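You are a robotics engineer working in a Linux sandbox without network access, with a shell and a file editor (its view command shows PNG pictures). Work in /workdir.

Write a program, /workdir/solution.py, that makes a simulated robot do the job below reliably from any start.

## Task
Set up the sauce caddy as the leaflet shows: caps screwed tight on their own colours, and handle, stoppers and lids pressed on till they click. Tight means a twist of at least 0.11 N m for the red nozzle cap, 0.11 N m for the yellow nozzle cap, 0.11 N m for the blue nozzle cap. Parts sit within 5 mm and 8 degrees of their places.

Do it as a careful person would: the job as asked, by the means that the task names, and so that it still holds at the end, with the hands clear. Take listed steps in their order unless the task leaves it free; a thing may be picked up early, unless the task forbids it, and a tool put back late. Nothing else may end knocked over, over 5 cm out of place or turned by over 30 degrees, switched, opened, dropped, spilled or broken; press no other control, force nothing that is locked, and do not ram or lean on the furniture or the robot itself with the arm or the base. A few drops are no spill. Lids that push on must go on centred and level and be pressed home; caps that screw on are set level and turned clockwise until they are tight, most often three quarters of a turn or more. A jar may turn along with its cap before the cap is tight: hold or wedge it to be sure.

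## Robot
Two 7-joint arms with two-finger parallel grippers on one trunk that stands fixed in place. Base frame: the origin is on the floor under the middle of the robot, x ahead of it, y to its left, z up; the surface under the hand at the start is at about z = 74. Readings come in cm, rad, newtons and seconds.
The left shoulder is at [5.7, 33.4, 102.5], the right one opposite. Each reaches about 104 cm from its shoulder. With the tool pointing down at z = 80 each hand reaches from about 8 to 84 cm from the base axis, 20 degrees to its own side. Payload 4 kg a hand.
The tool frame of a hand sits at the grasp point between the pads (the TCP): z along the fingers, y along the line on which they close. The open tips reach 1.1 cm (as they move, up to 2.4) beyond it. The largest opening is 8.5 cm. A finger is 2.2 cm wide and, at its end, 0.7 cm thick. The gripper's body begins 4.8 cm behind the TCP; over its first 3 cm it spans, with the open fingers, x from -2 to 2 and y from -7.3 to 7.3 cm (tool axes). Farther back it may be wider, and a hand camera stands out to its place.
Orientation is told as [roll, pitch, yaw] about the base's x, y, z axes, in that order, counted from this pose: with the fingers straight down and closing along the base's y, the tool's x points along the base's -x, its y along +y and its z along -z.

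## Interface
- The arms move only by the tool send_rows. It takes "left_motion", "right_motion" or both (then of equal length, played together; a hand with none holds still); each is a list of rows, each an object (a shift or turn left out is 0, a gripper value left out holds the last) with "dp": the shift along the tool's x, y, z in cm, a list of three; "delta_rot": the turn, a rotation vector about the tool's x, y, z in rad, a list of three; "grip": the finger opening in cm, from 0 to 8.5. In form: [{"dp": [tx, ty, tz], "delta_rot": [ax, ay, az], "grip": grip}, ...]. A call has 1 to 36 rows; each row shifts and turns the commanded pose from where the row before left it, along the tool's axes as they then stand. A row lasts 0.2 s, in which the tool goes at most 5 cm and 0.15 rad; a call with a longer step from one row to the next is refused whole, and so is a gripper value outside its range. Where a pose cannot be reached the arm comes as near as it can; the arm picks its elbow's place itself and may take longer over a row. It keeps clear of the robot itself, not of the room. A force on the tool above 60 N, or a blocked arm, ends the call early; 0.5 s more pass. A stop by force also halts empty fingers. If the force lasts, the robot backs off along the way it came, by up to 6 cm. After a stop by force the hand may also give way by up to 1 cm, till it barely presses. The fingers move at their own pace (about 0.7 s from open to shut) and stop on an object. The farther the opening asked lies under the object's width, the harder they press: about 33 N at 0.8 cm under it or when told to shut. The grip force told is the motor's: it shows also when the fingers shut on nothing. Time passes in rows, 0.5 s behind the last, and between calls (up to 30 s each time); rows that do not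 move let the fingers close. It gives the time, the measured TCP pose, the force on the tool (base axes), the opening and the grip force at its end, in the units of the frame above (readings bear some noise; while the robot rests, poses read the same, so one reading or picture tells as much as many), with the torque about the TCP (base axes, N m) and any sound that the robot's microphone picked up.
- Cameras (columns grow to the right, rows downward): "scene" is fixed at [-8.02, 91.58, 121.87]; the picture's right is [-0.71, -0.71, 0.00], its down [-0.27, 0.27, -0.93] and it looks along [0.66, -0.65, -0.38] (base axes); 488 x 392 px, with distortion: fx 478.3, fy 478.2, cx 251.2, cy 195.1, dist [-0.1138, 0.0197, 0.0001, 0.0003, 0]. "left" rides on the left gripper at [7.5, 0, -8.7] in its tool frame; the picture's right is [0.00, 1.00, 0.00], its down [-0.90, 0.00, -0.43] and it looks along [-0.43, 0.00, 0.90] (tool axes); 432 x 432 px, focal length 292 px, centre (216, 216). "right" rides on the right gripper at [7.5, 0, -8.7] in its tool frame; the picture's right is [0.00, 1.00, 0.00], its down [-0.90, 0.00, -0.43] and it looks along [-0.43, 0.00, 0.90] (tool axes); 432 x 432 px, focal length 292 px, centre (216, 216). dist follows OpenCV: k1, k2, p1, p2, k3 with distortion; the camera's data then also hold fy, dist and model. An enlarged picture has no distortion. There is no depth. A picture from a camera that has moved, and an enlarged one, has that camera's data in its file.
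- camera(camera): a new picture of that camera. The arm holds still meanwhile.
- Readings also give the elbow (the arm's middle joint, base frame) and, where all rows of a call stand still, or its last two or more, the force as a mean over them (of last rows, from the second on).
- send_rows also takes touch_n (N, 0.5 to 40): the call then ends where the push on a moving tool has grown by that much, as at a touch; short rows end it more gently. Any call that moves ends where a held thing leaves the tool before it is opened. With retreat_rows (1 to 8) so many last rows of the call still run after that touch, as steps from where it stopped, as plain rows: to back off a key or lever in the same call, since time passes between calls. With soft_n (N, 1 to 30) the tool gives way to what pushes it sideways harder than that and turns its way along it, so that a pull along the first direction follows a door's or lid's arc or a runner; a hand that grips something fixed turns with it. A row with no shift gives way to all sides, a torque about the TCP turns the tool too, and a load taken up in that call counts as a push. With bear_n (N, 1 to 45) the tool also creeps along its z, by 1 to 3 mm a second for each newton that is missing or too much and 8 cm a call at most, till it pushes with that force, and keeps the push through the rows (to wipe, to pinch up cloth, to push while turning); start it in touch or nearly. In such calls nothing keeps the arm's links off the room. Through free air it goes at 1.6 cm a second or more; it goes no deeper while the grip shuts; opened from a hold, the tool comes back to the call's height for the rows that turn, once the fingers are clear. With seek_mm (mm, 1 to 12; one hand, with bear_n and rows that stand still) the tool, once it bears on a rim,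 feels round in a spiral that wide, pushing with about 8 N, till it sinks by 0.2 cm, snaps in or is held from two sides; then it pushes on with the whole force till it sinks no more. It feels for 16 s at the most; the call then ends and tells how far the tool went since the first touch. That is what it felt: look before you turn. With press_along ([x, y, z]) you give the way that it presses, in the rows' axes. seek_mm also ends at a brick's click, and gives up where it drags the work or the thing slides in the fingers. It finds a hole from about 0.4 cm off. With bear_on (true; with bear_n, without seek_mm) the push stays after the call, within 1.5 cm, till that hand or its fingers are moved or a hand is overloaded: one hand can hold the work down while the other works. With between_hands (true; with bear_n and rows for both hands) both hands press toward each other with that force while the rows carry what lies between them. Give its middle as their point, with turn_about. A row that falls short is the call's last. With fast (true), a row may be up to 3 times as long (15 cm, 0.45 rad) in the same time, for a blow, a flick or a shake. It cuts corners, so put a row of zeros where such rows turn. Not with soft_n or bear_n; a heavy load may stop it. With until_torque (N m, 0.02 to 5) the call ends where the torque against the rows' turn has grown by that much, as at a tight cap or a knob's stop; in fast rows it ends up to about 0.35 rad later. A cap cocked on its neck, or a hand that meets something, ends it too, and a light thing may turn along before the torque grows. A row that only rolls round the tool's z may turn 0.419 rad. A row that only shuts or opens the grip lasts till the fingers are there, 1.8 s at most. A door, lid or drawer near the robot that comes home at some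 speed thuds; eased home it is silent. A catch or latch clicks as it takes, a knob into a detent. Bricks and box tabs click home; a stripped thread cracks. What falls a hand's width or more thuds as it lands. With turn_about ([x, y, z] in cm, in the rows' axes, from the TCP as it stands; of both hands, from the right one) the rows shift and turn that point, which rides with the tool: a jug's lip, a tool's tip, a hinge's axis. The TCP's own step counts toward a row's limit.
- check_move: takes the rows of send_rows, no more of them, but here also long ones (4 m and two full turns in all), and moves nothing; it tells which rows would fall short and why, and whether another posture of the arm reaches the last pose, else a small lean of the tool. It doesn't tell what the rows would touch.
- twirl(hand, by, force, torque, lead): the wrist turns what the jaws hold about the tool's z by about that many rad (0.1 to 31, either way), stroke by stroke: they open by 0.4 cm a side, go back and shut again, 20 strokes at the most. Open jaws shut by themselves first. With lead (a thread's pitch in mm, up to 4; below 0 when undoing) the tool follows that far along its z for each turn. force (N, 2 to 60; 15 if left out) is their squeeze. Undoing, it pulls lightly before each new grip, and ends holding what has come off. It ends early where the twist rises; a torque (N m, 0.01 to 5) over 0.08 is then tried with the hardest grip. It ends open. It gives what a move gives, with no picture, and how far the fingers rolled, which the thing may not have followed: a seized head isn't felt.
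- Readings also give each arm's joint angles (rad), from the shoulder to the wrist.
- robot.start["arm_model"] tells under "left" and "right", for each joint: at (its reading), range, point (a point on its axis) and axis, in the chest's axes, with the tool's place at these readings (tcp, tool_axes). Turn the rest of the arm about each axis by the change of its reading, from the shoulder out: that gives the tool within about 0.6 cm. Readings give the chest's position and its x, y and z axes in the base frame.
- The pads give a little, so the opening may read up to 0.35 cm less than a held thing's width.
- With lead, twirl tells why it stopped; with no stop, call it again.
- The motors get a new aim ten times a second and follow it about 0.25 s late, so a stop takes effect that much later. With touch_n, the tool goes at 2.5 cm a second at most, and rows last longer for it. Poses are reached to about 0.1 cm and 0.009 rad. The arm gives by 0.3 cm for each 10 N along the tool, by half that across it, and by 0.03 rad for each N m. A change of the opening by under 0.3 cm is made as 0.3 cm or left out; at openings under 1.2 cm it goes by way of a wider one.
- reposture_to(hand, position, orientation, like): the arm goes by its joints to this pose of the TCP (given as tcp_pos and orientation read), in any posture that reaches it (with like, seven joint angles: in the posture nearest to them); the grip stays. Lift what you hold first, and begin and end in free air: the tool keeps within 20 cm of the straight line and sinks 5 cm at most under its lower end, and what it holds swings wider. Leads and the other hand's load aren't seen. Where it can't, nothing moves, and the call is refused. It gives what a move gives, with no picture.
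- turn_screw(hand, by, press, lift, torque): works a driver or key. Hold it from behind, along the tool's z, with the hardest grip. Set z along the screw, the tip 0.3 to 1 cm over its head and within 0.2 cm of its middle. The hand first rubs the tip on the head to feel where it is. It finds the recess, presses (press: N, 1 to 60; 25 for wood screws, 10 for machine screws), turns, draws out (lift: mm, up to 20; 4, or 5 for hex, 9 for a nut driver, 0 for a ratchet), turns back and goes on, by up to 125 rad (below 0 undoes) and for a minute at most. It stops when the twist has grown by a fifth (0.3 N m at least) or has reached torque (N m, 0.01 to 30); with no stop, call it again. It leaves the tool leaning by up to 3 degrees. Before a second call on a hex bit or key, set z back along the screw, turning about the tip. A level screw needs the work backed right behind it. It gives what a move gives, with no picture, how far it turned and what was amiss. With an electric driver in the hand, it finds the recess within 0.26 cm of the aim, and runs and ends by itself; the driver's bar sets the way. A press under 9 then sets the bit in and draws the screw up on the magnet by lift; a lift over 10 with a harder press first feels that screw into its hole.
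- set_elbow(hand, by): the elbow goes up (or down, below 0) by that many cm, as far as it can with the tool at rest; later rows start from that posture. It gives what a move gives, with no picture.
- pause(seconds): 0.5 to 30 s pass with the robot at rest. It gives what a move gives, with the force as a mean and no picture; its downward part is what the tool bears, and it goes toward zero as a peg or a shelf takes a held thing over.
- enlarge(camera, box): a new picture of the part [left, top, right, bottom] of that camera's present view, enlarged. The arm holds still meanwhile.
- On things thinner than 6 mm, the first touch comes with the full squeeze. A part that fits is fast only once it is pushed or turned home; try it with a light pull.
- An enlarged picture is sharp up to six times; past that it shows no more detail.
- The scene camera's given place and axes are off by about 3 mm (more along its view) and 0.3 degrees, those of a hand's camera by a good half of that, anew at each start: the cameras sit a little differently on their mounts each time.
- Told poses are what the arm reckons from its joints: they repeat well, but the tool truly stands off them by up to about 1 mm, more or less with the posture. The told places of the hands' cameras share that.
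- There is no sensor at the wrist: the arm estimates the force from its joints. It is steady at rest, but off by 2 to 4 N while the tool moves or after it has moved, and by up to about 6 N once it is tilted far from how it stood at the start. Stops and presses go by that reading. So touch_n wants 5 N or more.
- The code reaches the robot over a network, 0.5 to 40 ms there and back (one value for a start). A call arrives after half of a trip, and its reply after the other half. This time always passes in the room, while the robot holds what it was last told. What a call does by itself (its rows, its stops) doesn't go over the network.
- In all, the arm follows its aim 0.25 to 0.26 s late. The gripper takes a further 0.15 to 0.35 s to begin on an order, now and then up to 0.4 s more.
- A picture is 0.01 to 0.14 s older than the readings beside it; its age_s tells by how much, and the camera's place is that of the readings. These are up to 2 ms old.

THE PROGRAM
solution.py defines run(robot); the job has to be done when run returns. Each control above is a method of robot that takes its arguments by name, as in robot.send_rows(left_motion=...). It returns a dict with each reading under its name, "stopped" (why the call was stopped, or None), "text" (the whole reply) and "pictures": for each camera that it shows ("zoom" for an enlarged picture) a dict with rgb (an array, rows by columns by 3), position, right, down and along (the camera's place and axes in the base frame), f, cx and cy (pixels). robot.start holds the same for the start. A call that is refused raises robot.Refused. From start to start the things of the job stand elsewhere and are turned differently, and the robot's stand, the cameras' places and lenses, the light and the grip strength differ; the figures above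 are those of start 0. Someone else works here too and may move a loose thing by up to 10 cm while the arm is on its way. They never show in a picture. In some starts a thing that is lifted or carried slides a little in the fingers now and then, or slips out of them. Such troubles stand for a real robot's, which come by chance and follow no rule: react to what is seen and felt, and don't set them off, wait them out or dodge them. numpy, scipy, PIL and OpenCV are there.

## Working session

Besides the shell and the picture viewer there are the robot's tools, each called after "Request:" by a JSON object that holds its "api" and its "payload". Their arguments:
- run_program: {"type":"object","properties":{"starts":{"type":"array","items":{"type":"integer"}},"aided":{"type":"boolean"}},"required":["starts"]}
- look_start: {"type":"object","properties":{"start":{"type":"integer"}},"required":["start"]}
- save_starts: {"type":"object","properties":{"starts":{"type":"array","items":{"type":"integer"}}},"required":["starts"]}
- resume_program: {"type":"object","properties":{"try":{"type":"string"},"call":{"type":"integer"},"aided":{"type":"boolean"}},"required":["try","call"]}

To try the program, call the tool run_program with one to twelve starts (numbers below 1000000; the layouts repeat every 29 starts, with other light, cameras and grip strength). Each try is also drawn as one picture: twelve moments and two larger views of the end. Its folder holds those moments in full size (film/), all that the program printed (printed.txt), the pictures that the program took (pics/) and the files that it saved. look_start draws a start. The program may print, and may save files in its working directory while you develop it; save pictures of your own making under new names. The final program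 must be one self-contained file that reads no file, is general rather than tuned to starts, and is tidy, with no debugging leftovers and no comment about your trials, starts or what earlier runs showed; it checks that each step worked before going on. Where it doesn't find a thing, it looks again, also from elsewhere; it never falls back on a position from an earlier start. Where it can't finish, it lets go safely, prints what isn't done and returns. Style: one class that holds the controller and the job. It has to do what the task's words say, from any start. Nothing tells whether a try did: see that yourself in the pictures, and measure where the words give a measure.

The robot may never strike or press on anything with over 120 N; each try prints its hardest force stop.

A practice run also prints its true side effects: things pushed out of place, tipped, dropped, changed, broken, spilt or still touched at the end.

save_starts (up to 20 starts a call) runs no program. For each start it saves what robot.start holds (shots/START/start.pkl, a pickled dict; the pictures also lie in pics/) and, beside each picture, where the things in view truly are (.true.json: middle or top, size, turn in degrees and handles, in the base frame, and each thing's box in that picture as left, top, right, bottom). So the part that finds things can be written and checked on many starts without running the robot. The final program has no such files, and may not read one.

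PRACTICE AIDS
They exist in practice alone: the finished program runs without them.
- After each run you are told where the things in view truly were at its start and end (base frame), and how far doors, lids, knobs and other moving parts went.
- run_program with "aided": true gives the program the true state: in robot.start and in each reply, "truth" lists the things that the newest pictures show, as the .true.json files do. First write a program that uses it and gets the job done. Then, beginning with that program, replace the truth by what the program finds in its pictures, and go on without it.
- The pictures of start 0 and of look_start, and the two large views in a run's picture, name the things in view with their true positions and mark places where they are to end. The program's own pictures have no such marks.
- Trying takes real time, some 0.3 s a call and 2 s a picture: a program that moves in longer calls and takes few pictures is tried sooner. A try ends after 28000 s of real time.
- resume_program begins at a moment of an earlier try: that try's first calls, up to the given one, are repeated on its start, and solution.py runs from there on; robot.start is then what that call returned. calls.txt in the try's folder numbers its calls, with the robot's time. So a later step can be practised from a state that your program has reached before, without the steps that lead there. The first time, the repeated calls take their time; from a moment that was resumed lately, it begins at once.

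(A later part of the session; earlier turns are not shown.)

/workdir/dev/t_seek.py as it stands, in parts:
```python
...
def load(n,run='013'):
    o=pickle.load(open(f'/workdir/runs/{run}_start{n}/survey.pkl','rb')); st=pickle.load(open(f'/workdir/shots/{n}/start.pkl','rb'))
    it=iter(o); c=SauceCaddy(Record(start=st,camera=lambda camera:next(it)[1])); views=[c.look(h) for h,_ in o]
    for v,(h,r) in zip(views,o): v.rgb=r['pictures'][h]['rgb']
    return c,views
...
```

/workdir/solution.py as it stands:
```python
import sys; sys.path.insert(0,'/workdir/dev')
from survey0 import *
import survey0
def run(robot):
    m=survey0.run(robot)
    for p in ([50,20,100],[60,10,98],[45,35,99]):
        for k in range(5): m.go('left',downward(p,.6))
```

View /tmp/a.png

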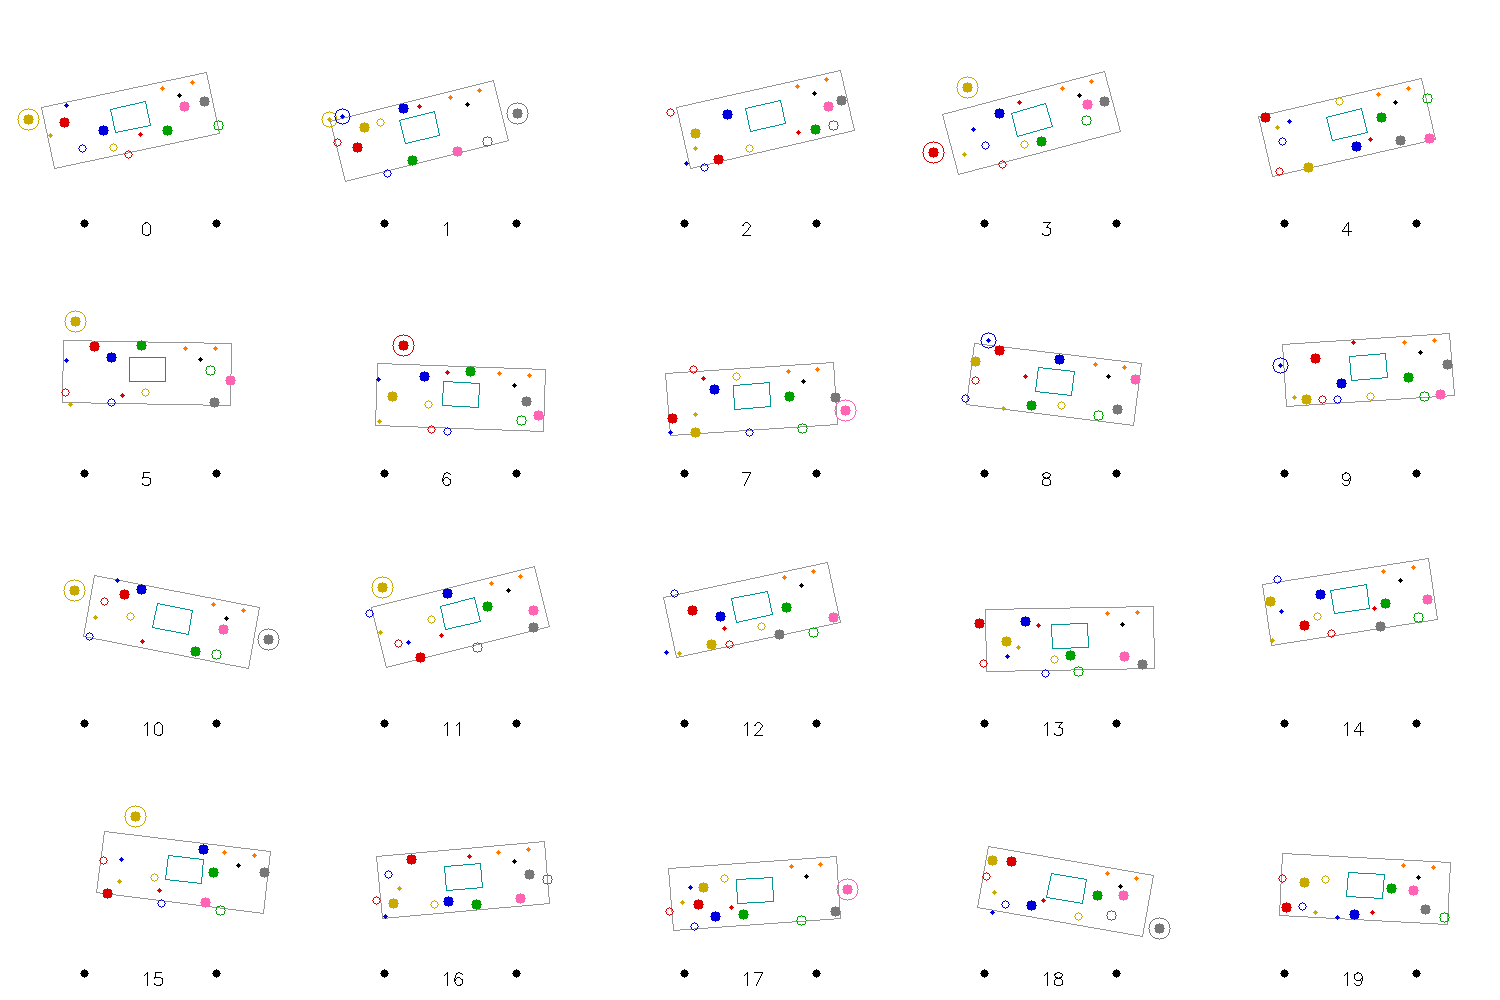

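```bash
cd /workdir; for r in 007 008 009 010; do echo == $r; cat runs/${r}_start0/solution.py | head -70; cut -c1-220 runs/${r}_start0/printed.txt | head -90; done 2>&1 | head -330
```

```text
== 007
import sys; sys.path.insert(0,'/workdir/dev')
from lib1 import *
def run(robot):
    b=C(robot); h='left'
    print(list(b.st))
    b.upd(robot.pause(seconds=.5))
    p,_=b.pose(h); p=p+[-.38,.2,0]
    b.go(h,p,th+25); b.upd(robot.pause(seconds=.5))
    b.go(h,p-4*ez,step=.4,touch_n=6,tag='set cap')
    b.raw(h,[{}]*5,'bear',bear_n=8)
    for k in range(10):
        for j in range(2):
            r=b.raw(h,[{'delta_rot':[0,0,.0875]}]*5+[{},{}],f'turn{k}',bear_n=20,until_torque=.25)
            if r['stopped']: break
        robot.camera(camera=h)
        if r['stopped']: break
        b.grip(h,4.4)
        b.raw(h,[{'delta_rot':[0,0,-.4375*2/3]}]*3,None)
        b.grip(h,0,'regrip')
    b.grip(h,4.4,'open')
['stopped', 'text', 'time_s', 'left_tcp_pos', 'left_orientation', 'left_force', 'left_torque', 'left_gripper_width', 'left_finger_force', 'left_joint angles', 'left_elbow', 'right_tcp_pos', 'right_orientation', 'right_fo
set cap: t132.6 p[63.21  5.24 89.01] o[ 0.   0.2 36.5] F[-0.2, -3.0, 3.3] M[0.29, -0.13, 0.09] w3.8 g32.7 stopped in row 8 (left hand): the force on the tool changed by as much as was asked; the commanded pose now lies o
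bear: t134.1 p[63.22  5.23 89.01] o[-0.1  0.2 36.6] F[-1.3, -2.0, 8.5] M[0.3, -0.03, 0.09] w3.8 g32.6 
turn0: t136.0 p[63.28  5.16 88.99] o[-0.2 -0.1 11.6] F[-1.1, 2.3, 18.5] M[-0.07, 0.46, -0.05] w3.8 g32.7 
turn0: t137.9 p[63.29  5.13 88.97] o[ -0.2  -0.4 -13.7] F[-2.7, 1.7, 17.2] M[-0.09, 0.2, -0.1] w3.8 g31.7 
regrip: t142.9 p[63.19  5.16 87.59] o[-0.1  0.3 36.2] F[2.2, -2.4, 2.9] M[0.06, 0.15, -0.12] w3.75 g33.2 
turn1: t146.0 p[63.36  4.99 87.58] o[-0.4  0.1 11.3] F[-0.4, -2.0, 21.2] M[0.22, 0.56, 0.03] w3.75 g32.8 
turn1: t148.7 p[63.36  4.97 87.58] o[ -0.2  -0.2 -13.7] F[-0.4, -1.6, 20.2] M[0.04, 0.1, 0.09] w3.75 g32.8 
regrip: t152.7 p[63.34  5.16 86.75] o[-0.1 -0.1 36.8] F[-0.2, -1.4, 8.1] M[0.33, 0.23, -0.05] w4.55 g27.6 
turn2: t155.0 p[63.5   5.07 86.75] o[-0.1 -0.6 11.7] F[-0.5, 1.3, 19.5] M[0.04, 0.19, 0.07] w4.6 g27.9 
turn2: t156.9 p[63.57  5.06 86.72] o[ -0.1  -0.7 -13.3] F[-0.6, -0.5, 19.2] M[0.05, 0.1, 0.03] w4.55 g27.9 
regrip: t161.3 p[63.48  5.04 86.43] o[-0.7 -0.3 36.4] F[0.0, 0.7, 19.0] M[0.12, 0.3, 0.04] w4.72 g28.1 
turn3: t163.6 p[63.58  4.94 86.44] o[-0.6 -0.5 11.5] F[-0.6, 1.6, 21.3] M[-0.51, 0.21, -0.01] w4.72 g28.3 
turn3: t165.6 p[63.58  4.89 86.43] o[ -0.6  -0.8 -13.6] F[2.0, -2.1, 22.1] M[0.07, 0.45, -0.07] w4.72 g27.5 
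regrip: t169.4 p[63.45  5.12 86.01] o[-0.3  0.  36.6] F[-1.0, -1.1, 15.7] M[0.18, 0.08, 0.11] w4.67 g28.2 
turn4: t171.3 p[63.53  4.96 85.97] o[-0.7 -0.4 11.6] F[1.2, 1.2, 18.8] M[-0.26, 0.06, 0.04] w4.67 g28.6 
turn4: t173.2 p[63.52  4.89 85.92] o[ -0.4  -0.8 -13.3] F[1.2, -0.6, 21.5] M[0.01, 0.26, -0.02] w4.67 g28.7 
regrip: t177.2 p[63.56  5.37 85.59] o[-0.3 -0.4 36.8] F[3.4, 2.6, 17.4] M[0.41, 0.45, -0.19] w4.6 g29.1 
turn5: t178.8 p[63.45  5.08 85.62] o[-0.3 -0.4 19.8] F[-0.8, 0.0, -0.5] M[0.18, 0.05, 0.01] w4.55 g28.9 stopped in row 4 (left hand): the torque grew by the amount asked; the commanded pose is now the measured one
open: t180.1 p[63.45  5.08 85.61] o[-0.3 -0.4 19.8] F[-0.4, -0.3, -0.8] M[0.18, 0.01, 0.02] w4.67 g7.2 
== 008
import sys; sys.path.insert(0,'/workdir/dev')
from lib1 import *
def run(robot):
    b=C(robot); h='left'
    b.upd(robot.pause(seconds=.5))
    p,_=b.pose(h); p=p+[-.38,.2,0]
    b.go(h,p,th+25); b.upd(robot.pause(seconds=.5))
    b.go(h,p-4*ez,step=.4,touch_n=6,tag='set cap')
    b.raw(h,[{}]*5,None,bear_n=8)
    for k in range(12):
        r=b.raw(h,[{}]*3+[{'delta_rot':[0,0,.0875]}]*10+[{},{}],f'turn{k}',bear_n=20,until_torque=.25)
        robot.camera(camera=h)
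        if r['stopped']: break
        b.raw(h,[{}]*4,' ease',bear_n=2)
        b.raw(h,[{'grip':4.4}]+[{'delta_rot':[0,0,-.875/3]}]*3+[{},{},{'grip':0}],None)
    b.grip(h,4.4,'open')
    b.go(h,b.pose(h)[0]+8*ez)
set cap: t132.4 p[63.23  5.26 89.02] o[ 0.   0.2 36.3] F[-0.9, 0.1, 2.3] M[-0.1, -0.12, 0.09] w3.8 g32.4 stopped in row 7 (left hand): the force on the tool changed by as much as was asked; the commanded pose now lies on
turn0: t137.5 p[63.33  5.08 88.9 ] o[ -0.3  -0.5 -13.6] F[0.9, 2.9, 21.1] M[-0.15, 0.66, -0.02] w3.8 g32.3 
 ease: t138.8 p[63.33  5.14 88.94] o[ -0.4  -0.2 -13.7] F[3.5, -0.2, 2.8] M[-0.2, 0.34, -0.03] w3.8 g32.5 
turn1: t146.6 p[63.39  5.09 88.68] o[ -0.3  -0.5 -13.5] F[-1.7, -0.7, 20.4] M[0.38, 0.1, 0.14] w3.75 g32.3 
 ease: t147.9 p[63.35  5.16 88.7 ] o[ -0.4  -0.1 -13.6] F[-2.2, -1.3, 2.8] M[-0.02, -0.48, 0.13] w3.75 g32.1 
turn2: t156.3 p[63.48  5.09 88.41] o[ -0.3  -0.4 -13.6] F[-3.6, 2.2, 21.5] M[-0.11, 0.01, -0.11] w3.75 g32.6 
 ease: t157.7 p[63.33  5.2  88.43] o[ -0.3  -0.2 -13.6] F[2.3, -1.9, 4.7] M[-0.09, 0.06, -0.12] w3.75 g32.0 
turn3: t164.4 p[63.37  5.15 88.28] o[ -0.1  -0.6 -13.7] F[-4.5, 1.2, 19.0] M[-0.01, -0.05, 0.07] w3.8 g33.0 
 ease: t165.7 p[63.38  5.19 88.3 ] o[ -0.3  -0.4 -13.7] F[0.5, -0.6, 5.0] M[-0.17, -0.23, 0.05] w3.8 g33.3 
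turn4: t174.2 p[63.43  5.2  88.08] o[ -0.2  -0.4 -13.5] F[-1.6, 2.0, 20.4] M[-0.12, 0.18, -0.06] w3.75 g33.0 
 ease: t175.5 p[63.39  5.22 88.1 ] o[ -0.2  -0.2 -13.5] F[3.4, -0.7, 1.7] M[-0.09, 0.03, -0.07] w3.75 g32.4 
turn5: t182.2 p[63.43  5.23 87.85] o[ -0.1  -0.2 -13.2] F[-3.0, 2.0, 20.2] M[-0.02, 0.07, -0.05] w3.75 g32.8 
 ease: t183.5 p[63.29  5.24 87.83] o[ -0.1   0.1 -13.6] F[3.2, -1.1, 2.8] M[0.08, 0.29, -0.09] w3.75 g33.1 
turn6: t191.9 p[63.42  5.19 87.68] o[ -0.4  -0.6 -13.2] F[-2.7, 1.9, 20.2] M[0.13, -0.01, 0.05] w3.75 g32.7 
 ease: t193.3 p[63.35  5.17 87.71] o[ -0.3  -0.4 -13.7] F[2.3, 0.1, 2.9] M[-0.16, -0.12, 0.06] w3.75 g32.5 
turn7: t199.1 p[63.48  5.1  87.6 ] o[-0.2 -0.1 14.5] F[0.2, -0.9, 2.3] M[-0.01, 0.08, 0.03] w3.73 g32.7 stopped in row 8 (left hand): the torque grew by the amount asked; the commanded pose is now the measured one
open: t200.2 p[63.51  5.1  87.51] o[-0.1 -0.1 14. ] F[1.5, -2.1, 1.1] M[0.17, 0.25, 0.03] w4.4 g0.1 
== 009
import sys; sys.path.insert(0,'/workdir/dev')
from lib1 import *
def run(robot):
    b=C(robot); h='left'
    def tr():
        t={x['name']:x for x in robot.camera(camera=h)['truth']}
        c,s=t['blue nozzle cap'],t['sweet soy sauce bottle']
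        return f"cap {c['yaw']} z{c['centre'][2]} bottle {s['yaw']} rel {(c['yaw']-s['yaw'])%360}"
    b.upd(robot.pause(seconds=.5))
    p,_=b.pose(h); p=p+[-.38,.2,0]
    b.go(h,p,th+25); b.upd(robot.pause(seconds=.5))
    b.go(h,p-4*ez,step=.4,touch_n=6)
    b.raw(h,[{}]*5,None,bear_n=8); z=b.pose(h)[0][2]
    print(tr())
    def regrip(z):
        b.raw(h,[{}]*4,None,bear_n=2); b.raw(h,[{'grip':4.4},{}],None)
        p=b.pose(h)[0]; b.go(h,[p[0],p[1],z],th+25); b.grip(h,0)
    for k in range(6):
        r=b.raw(h,[{}]*3+[{'delta_rot':[0,0,.0875]}]*10+[{},{}],None,bear_n=20)
        print(k,r['left_torque'][2],b.pose(h)[0],tr()); regrip(z-.04*k)
    for N in (10,10,20,30,44):
        b.raw(h,[{}]*4,None,bear_n=N); print('N',N,b.st['left_force'],b.st['left_torque'][2])
        for j in range(5):
            r=b.raw(h,[{'delta_rot':[0,0,.0875]}]*2+[{},{}],None,bear_n=N)
            print('  ',r['left_force'][2],r['left_torque'][2],round(np.degrees(r['left_orientation'][2]),1),tr(),r['stopped'] or '',[l for l in r['text'].split('\n') if 'sound' in l or 'crack' in l or 'heard' in l])
        regrip(z-.3)
    print(tr())
    b.grip(h,4.4)
    b.go(h,b.pose(h)[0]+8*ez)
go!: t132.3 p[63.22  5.23 89.02] o[ 0.   0.2 36.3] F[-0.8, -0.8, 2.1] M[0.01, -0.13, 0.08] w3.8 g32.4 stopped in row 7 (left hand): the force on the tool changed by as much as was asked; the commanded pose now lies on th
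cap 69.0 z88.4 bottle -91.0 rel 160.0
0 -0.01 [63.33  5.13 88.95] cap 19.0 z88.4 bottle -91.0 rel 110.0
1 0.11 [63.31  5.12 88.94] cap -30.0 z88.3 bottle -91.0 rel 61.0
2 -0.09 [63.34  5.09 88.86] cap -80.0 z88.3 bottle -92.0 rel 12.0
3 0.07 [63.33  5.1  88.79] cap -130.0 z88.2 bottle -92.0 rel 322.0
4 0.08 [63.37  5.12 88.9 ] cap -180.0 z88.2 bottle -92.0 rel 272.0
5 -0.12 [63.37  5.12 88.73] cap 130.0 z88.1 bottle -92.0 rel 222.0
N 10 [0.1, 0.0, 10.6] 0.0
   9.4 0.21 26.2 cap 120.0 z88.1 bottle -92.0 rel 212.0  []
   11.5 0.08 16.3 cap 110.0 z88.1 bottle -92.0 rel 202.0  []
   10.6 0.0 6.4 cap 100.0 z88.1 bottle -92.0 rel 192.0  []
   9.1 0.08 -3.6 cap 90.0 z88.1 bottle -92.0 rel 182.0  []
   10.9 0.01 -13.7 cap 80.0 z88.1 bottle -92.0 rel 172.0  []
N 10 [1.0, -0.9, 9.1] 0.03
   11.3 0.07 26.5 cap 70.0 z88.1 bottle -93.0 rel 163.0  []
   9.9 0.13 16.5 cap 60.0 z88.1 bottle -93.0 rel 153.0  []
   9.9 0.11 6.6 cap 50.0 z88.1 bottle -93.0 rel 143.0  []
   8.9 0.19 -3.5 cap 40.0 z88.1 bottle -93.0 rel 133.0  []
   8.7 0.15 -13.5 cap 30.0 z88.1 bottle -93.0 rel 123.0  []
N 20 [-1.1, 1.8, 18.4] 0.08
   19.7 0.09 26.7 cap 20.0 z88.1 bottle -93.0 rel 113.0  []
   20.2 0.03 16.5 cap 10.0 z88.0 bottle -93.0 rel 103.0  []
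   21.7 0.03 6.7 cap 0.0 z88.0 bottle -93.0 rel 93.0  []
   20.0 0.05 -3.6 cap -10.0 z88.0 bottle -93.0 rel 83.0  []
   19.5 0.07 -13.5 cap -20.0 z88.0 bottle -94.0 rel 74.0  []
N 30 [-3.8, 1.6, 23.3] -0.09
   22.3 0.06 26.6 cap -27.0 z88.0 bottle -93.0 rel 66.0  []
   28.3 0.0 16.6 cap -36.0 z88.0 bottle -100.0 rel 64.0  []
   30.6 0.12 6.7 cap -46.0 z88.0 bottle -107.0 rel 61.0  []
   29.0 0.15 -3.3 cap -56.0 z88.0 bottle -116.0 rel 60.0  []
   29.9 0.19 -13.3 cap -66.0 z88.0 bottle -124.0 rel 58.0  []
N 44 [-3.2, 1.9, 27.3] 0.11
   39.6 0.09 26.4 cap -76.0 z88.0 bottle -124.0 rel 48.0  []
   42.6 0.11 16.8 cap -85.0 z88.0 bottle -133.0 rel 48.0  []
   42.5 0.1 6.7 cap -96.0 z88.0 bottle -142.0 rel 46.0  []
   43.8 0.11 -3.1 cap -105.0 z88.0 bottle -152.0 rel 47.0  []
   44.0 0.16 -13.3 cap -116.0 z88.0 bottle -162.0 rel 46.0  []
go!: t261.2 p[63.24  5.2  88.27] o[ 0.9  0.4 36.7] F[2.2, 1.1, -0.7] M[-0.28, 0.18, -0.02] w4.45 g0.2 
cap -115.0 z88.1 bottle -161.0 rel 46.0
== 010
import sys; sys.path.insert(0,'/workdir/dev')
from lib1 import *
def run(robot):
    b=C(robot); h='left'
    def tr():
        t={x['name']:x for x in robot.camera(camera=h)['truth']}
        c,s=t['blue nozzle cap'],t['sweet soy sauce bottle']
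        return f"z{c['centre'][2]} bot {s['yaw']} rel {(c['yaw']-s['yaw'])%360}"
    b.upd(robot.pause(seconds=.5))
    p,_=b.pose(h); p=p+[-.38,.2,0]
    b.go(h,p,th+25); b.upd(robot.pause(seconds=.5))
    b.go(h,p-4*ez,step=.4,touch_n=6)
    b.raw(h,[{}]*5,None,bear_n=8); z=b.pose(h)[0][2]
    def regrip(z):
        b.raw(h,[{}]*4,None,bear_n=2); b.raw(h,[{'grip':4.4},{}],None)
        p=b.pose(h)[0]; b.go(h,[p[0],p[1],z],th+25); b.grip(h,0)
    for k in range(8):
        r=b.raw(h,[{}]*3+[{'delta_rot':[0,0,.0875]}]*10+[{},{}],None,bear_n=20)
        regrip(z-.04*k)
    print(tr())
    for N in (20,20,30,44,44):
        b.raw(h,[{}]*6,None,bear_n=N)
        r=b.raw(h,[{'delta_rot':[0,0,.0875]}]*10+[{},{}],None,bear_n=N)
        print(N,r['left_force'][2],r['left_torque'][2],tr(),r['stopped'] or '')
        regrip(z-.3)
    p=b.pose(h)[0]; b.go(h,p+16*ez); b.go(h,[50,8,108],th+25,tag='up')
    zt=np.array([.5,.866,0]); R=np.c_[ez,np.cross(zt,ez),zt]
    c=np.array([50,8,100.])
    b.grip('right',8.5)
    b.upd(robot.reposture_to(hand='right',position=(c-8*zt).tolist(),orientation=Rot.from_matrix(R@R0.T).as_euler('xyz').tolist()))
    b.go('right',c,tag='R'); b.grip('right',0,'R')
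    r=b.upd(robot.pause(seconds=2)); print('rest',r['left_torque'],r['right_torque'],r['left_force'],r['right_force'],tr())
    for k in range(24):
        r=b.raw(h,[{'delta_rot':[0,0,.07 if k<12 else .14]},{}],None); heard=[l for l in r['text'].split('\n') if not re.match(r'(time_s|left_|right_|chest|left joints|right joints)',l)]
        r=b.upd(robot.pause(seconds=1)); print(k,r['left_torque'][2],r['right_torque'][2],round(np.degrees(r['left_orientation'][2]),1),tr(),heard[1:])
        if k==11: b.raw(h,[{'grip':4.4},{}],None); b.go(h,b.pose(h)[0],th+60); b.grip(h,0)
go!: t132.4 p[63.23  5.26 89.02] o[ 0.   0.2 36.3] F[-0.9, 0.1, 2.3] M[-0.1, -0.12, 0.09] w3.8 g32.4 stopped in row 7 (left hand): the force on the tool changed by as much as was asked; the commanded pose now lies on the
z88.1 bot -92.0 rel 122.0
20 20.9 0.09 z88.0 bot -93.0 rel 72.0 
20 18.4 0.03 z88.0 bot -93.0 rel 23.0 
30 29.7 0.19 z87.9 bot -103.0 rel 345.0 
44 42.3 0.09 z87.9 bot -155.0 rel 346.0 
go!: t252.7 p[63.26  5.2  87.98] o[ 1.   0.6 36.7] F[0.2, -2.1, -0.7] M[-0.04, -0.02, 0.02] w4.35 g0.5 
44 45.6 0.16 z87.9 bot 166.0 rel 345.0 
go!: t264.7 p[63.27  5.16 88.27] o[-0.1  0.1 36.6] F[2.3, 0.0, -0.7] M[-0.04, 0.28, 0.09] w4.45 g0.2 
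up: t269.4 p[ 50.01   8.11 107.91] o[-0.1  0.1 36.7] F[1.9, 0.1, -2.2] M[-0.05, 0.26, -0.05] w3.8 g32.5 
<frozen runpy>:88: UserWarning: Gimbal lock detected. Setting third angle to zero since it is not possible to uniquely determine all angles.
R: t280.5 p[ 50.11   8.04 100.  ] o[ 96.4  90.  -23.4] F[-0.1, 1.7, -2.7] M[0.28, -0.27, 0.01] w8.53 g0.0 
R: t282.3 p[ 50.12   7.9  100.02] o[151.8  90.   31.6] F[1.4, -0.9, -2.2] M[0.23, -0.08, 0.05] w4.72 g32.6 
rest [0.09, 0.45, 0.03] [0.21, -0.09, 0.08] [0.3, 1.9, -0.1] [1.5, -0.9, -2.2] z107.6 bot 166.0 rel 345.0
0 0.18 -0.17 33.1 z107.6 bot 166.0 rel 342.0 []
1 0.46 -0.27 29.3 z107.6 bot 165.0 rel 340.0 []
2 0.52 -0.65 25.3 z107.6 bot 165.0 rel 339.0 []
3 0.39 -0.41 21.4 z107.6 bot 165.0 rel 339.0 []
4 0.33 -0.35 17.3 z107.6 bot 165.0 rel 340.0 []
5 0.27 -0.2 13.2 z107.6 bot 165.0 rel 340.0 []
6 0.54 -0.6 9.4 z107.6 bot 165.0 rel 339.0 []
7 0.69 -0.63 5.9 z107.6 bot 164.0 rel 340.0 []
8 0.54 -0.8 1.9 z107.6 bot 164.0 rel 340.0 []
9 0.55 -0.79 -2.5 z107.6 bot 164.0 rel 340.0 []
10 0.38 -0.57 -6.8 z107.6 bot 165.0 rel 339.0 []
11 0.58 -0.65 -10.6 z107.5 bot 164.0 rel 340.0 []
12 0.7 -0.75 63.6 z107.6 bot 165.0 rel 339.0 []
13 0.57 -0.46 55.5 z107.6 bot 165.0 rel 339.0 []
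14 0.33 -0.44 46.8 z107.6 bot 165.0 rel 340.0 []
15 0.66 -0.79 39.3 z107.6 bot 165.0 rel 339.0 []
16 0.61 -0.62 31.1 z107.6 bot 165.0 rel 339.0 []
17 0.49 -0.55 22.9 z107.6 bot 165.0 rel 339.0 []
18 0.29 -0.43 14.6 z107.6 bot 165.0 rel 340.0 []
19 0.75 -0.73 7.7 z107.6 bot 164.0 rel 340.0 []
20 0.68 -0.62 -0.7 z107.5 bot 164.0 rel 340.0 []
21 0.59 -0.91 -8.9 z107.5 bot 164.0 rel 340.0 []
22 0.63 -0.59 -17.1 z107.5 bot 164.0 rel 340.0 []
23 0.36 -0.18 -25.5 z107.5 bot 164.0 rel 340.0 []
```

```bash
cd /workdir; python3 - <<'E'
import pickle,numpy as np
for n in range(20):
    s=pickle.load(open(f'shots/{n}/start.pkl','rb'))
    print(n,s['chest position'],np.round(s['chest axes'][0],4),s['left_tcp_pos'],np.round(s['left_orientation'],2),s['right_tcp_pos'],np.round(s['right_orientation'],2),round(s['pictures']['left']['f']),s['pictures']['left']['rgb'].shape[0], s['left_joint angles'][6], s['right_joint angles'][6])
print(s.keys()); print(s['pictures']['left'].keys())
E
```

```text
0 [0.0, -0.02, 102.48] [1.e+00 3.e-04 0.e+00] [47.93, 25.66, 102.04] [0. 0. 0.] [43.67, -14.36, 104.85] [-0.  0.  0.] 292 432 2.33 2.471
1 [0.02, -0.01, 102.48] [1. 0. 0.] [46.41, 42.14, 103.31] [0. 0. 0.] [37.59, 0.65, 110.16] [0. 0. 0.] 292 432 -2.745 2.327
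2 [-0.01, 0.01, 102.5] [1. 0. 0.] [43.33, 15.33, 106.01] [0. 0. 0.] [30.03, -58.01, 107.48] [0. 0. 0.] 292 432 2.499 -2.334
3 [0.01, 0.0, 102.47] [1.e+00 2.e-04 0.e+00] [47.48, 26.44, 107.02] [0. 0. 0.] [44.66, -10.79, 107.62] [0. 0. 0.] 292 432 2.351 2.475
4 [-0.01, 0.01, 102.49] [1. 0. 0.] [49.27, 22.79, 99.38] [-0.  0.  0.] [51.33, -17.76, 100.98] [0. 0. 0.] 292 432 2.475 2.484
5 [0.01, 0.01, 102.47] [1. 0. 0.] [49.3, 22.9, 105.83] [0. 0. 0.] [44.44, -12.17, 103.77] [ 0. -0.  0.] 292 432 2.36 2.478
6 [0.01, -0.01, 102.48] [1. 0. 0.] [44.24, 12.56, 104.56] [0. 0. 0.] [41.65, -19.47, 108.21] [0. 0. 0.] 292 432 2.426 2.471
7 [-0.02, 0.0, 102.49] [1.e+00 4.e-04 0.e+00] [51.62, 17.11, 104.03] [-0.  0.  0.] [49.28, -22.88, 99.74] [0. 0. 0.] 292 432 2.553 2.539
8 [-0.0, 0.0, 102.48] [1.e+00 4.e-04 0.e+00] [51.48, 17.35, 103.92] [0. 0. 0.] [42.06, -18.53, 108.23] [0. 0. 0.] 292 432 2.597 2.503
9 [-0.02, -0.0, 102.48] [ 1.e+00 -5.e-04  0.e+00] [44.73, 10.53, 107.19] [ 0.  0. -0.] [43.46, -32.57, 108.71] [ 0. -0.  0.] 292 432 2.496 2.592
10 [0.0, -0.0, 102.48] [ 1.e+00 -1.e-04  0.e+00] [50.13, 20.98, 101.59] [-0.  0.  0.] [49.76, -21.88, 105.96] [ 0.  0. -0.] 292 432 2.557 2.475
11 [0.01, -0.0, 102.5] [ 1.e+00 -3.e-04  0.e+00] [50.67, 19.76, 102.63] [0. 0. 0.] [52.12, -15.27, 101.68] [-0.  0. -0.] 292 432 2.538 2.494
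12 [0.01, -0.01, 102.48] [1.e+00 4.e-04 0.e+00] [43.74, 14.36, 109.65] [ 0. -0.  0.] [48.95, -23.55, 105.27] [0. 0. 0.] 292 432 2.515 2.499
13 [0.0, 0.0, 102.48] [1.e+00 4.e-04 0.e+00] [49.8, 21.73, 100.94] [0. 0. 0.] [48.21, -25.07, 107.91] [-0.  0.  0.] 292 432 2.475 2.637
14 [-0.0, -0.01, 102.48] [ 1.e+00 -2.e-04  0.e+00] [48.0, 25.55, 101.26] [ 0. -0.  0.] [50.84, -18.99, 100.71] [0. 0. 0.] 292 432 2.721 2.512
15 [-0.01, 0.02, 102.47] [1.e+00 4.e-04 0.e+00] [51.96, 16.13, 99.25] [ 0. -0.  0.] [47.13, -27.09, 107.71] [-0. -0.  0.] 292 432 2.457 2.519
16 [-0.0, 0.0, 102.46] [1.e+00 2.e-04 0.e+00] [43.82, 14.06, 104.55] [0. 0. 0.] [53.59, -32.49, 99.91] [0. 0. 0.] 292 432 2.466 2.473
17 [-0.02, -0.01, 102.49] [1.e+00 2.e-04 0.e+00] [51.67, 16.91, 100.7] [0. 0. 0.] [51.96, -15.99, 99.3] [0. 0. 0.] 292 432 2.407 2.496
18 [-0.01, -0.02, 102.48] [ 1.e+00 -4.e-04  0.e+00] [42.99, 16.26, 105.73] [ 0.  0. -0.] [47.4, -26.65, 103.65] [ 0. -0. -0.] 292 432 2.485 2.374
19 [-0.01, -0.0, 102.47] [1.e+00 1.e-04 0.e+00] [44.39, 12.21, 106.0] [0. 0. 0.] [47.5, -26.66, 100.4] [ 0. -0. -0.] 292 432 2.424 2.344
dict_keys(['stopped', 'text', 'time_s', 'left_tcp_pos', 'left_orientation', 'left_force', 'left_torque', 'left_gripper_width', 'left_finger_force', 'left_joint angles', 'left_elbow', 'right_tcp_pos', 'right_orientation', 'right_force', 'right_torque', 'right_gripper_width', 'right_finger_force', 'right_joint angles', 'right_elbow', 'chest position', 'chest axes', 'pictures', 'arm_model'])
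dict_keys(['position', 'right', 'down', 'along', 'f', 'cx', 'cy', 'age_s', 'rgb'])
```

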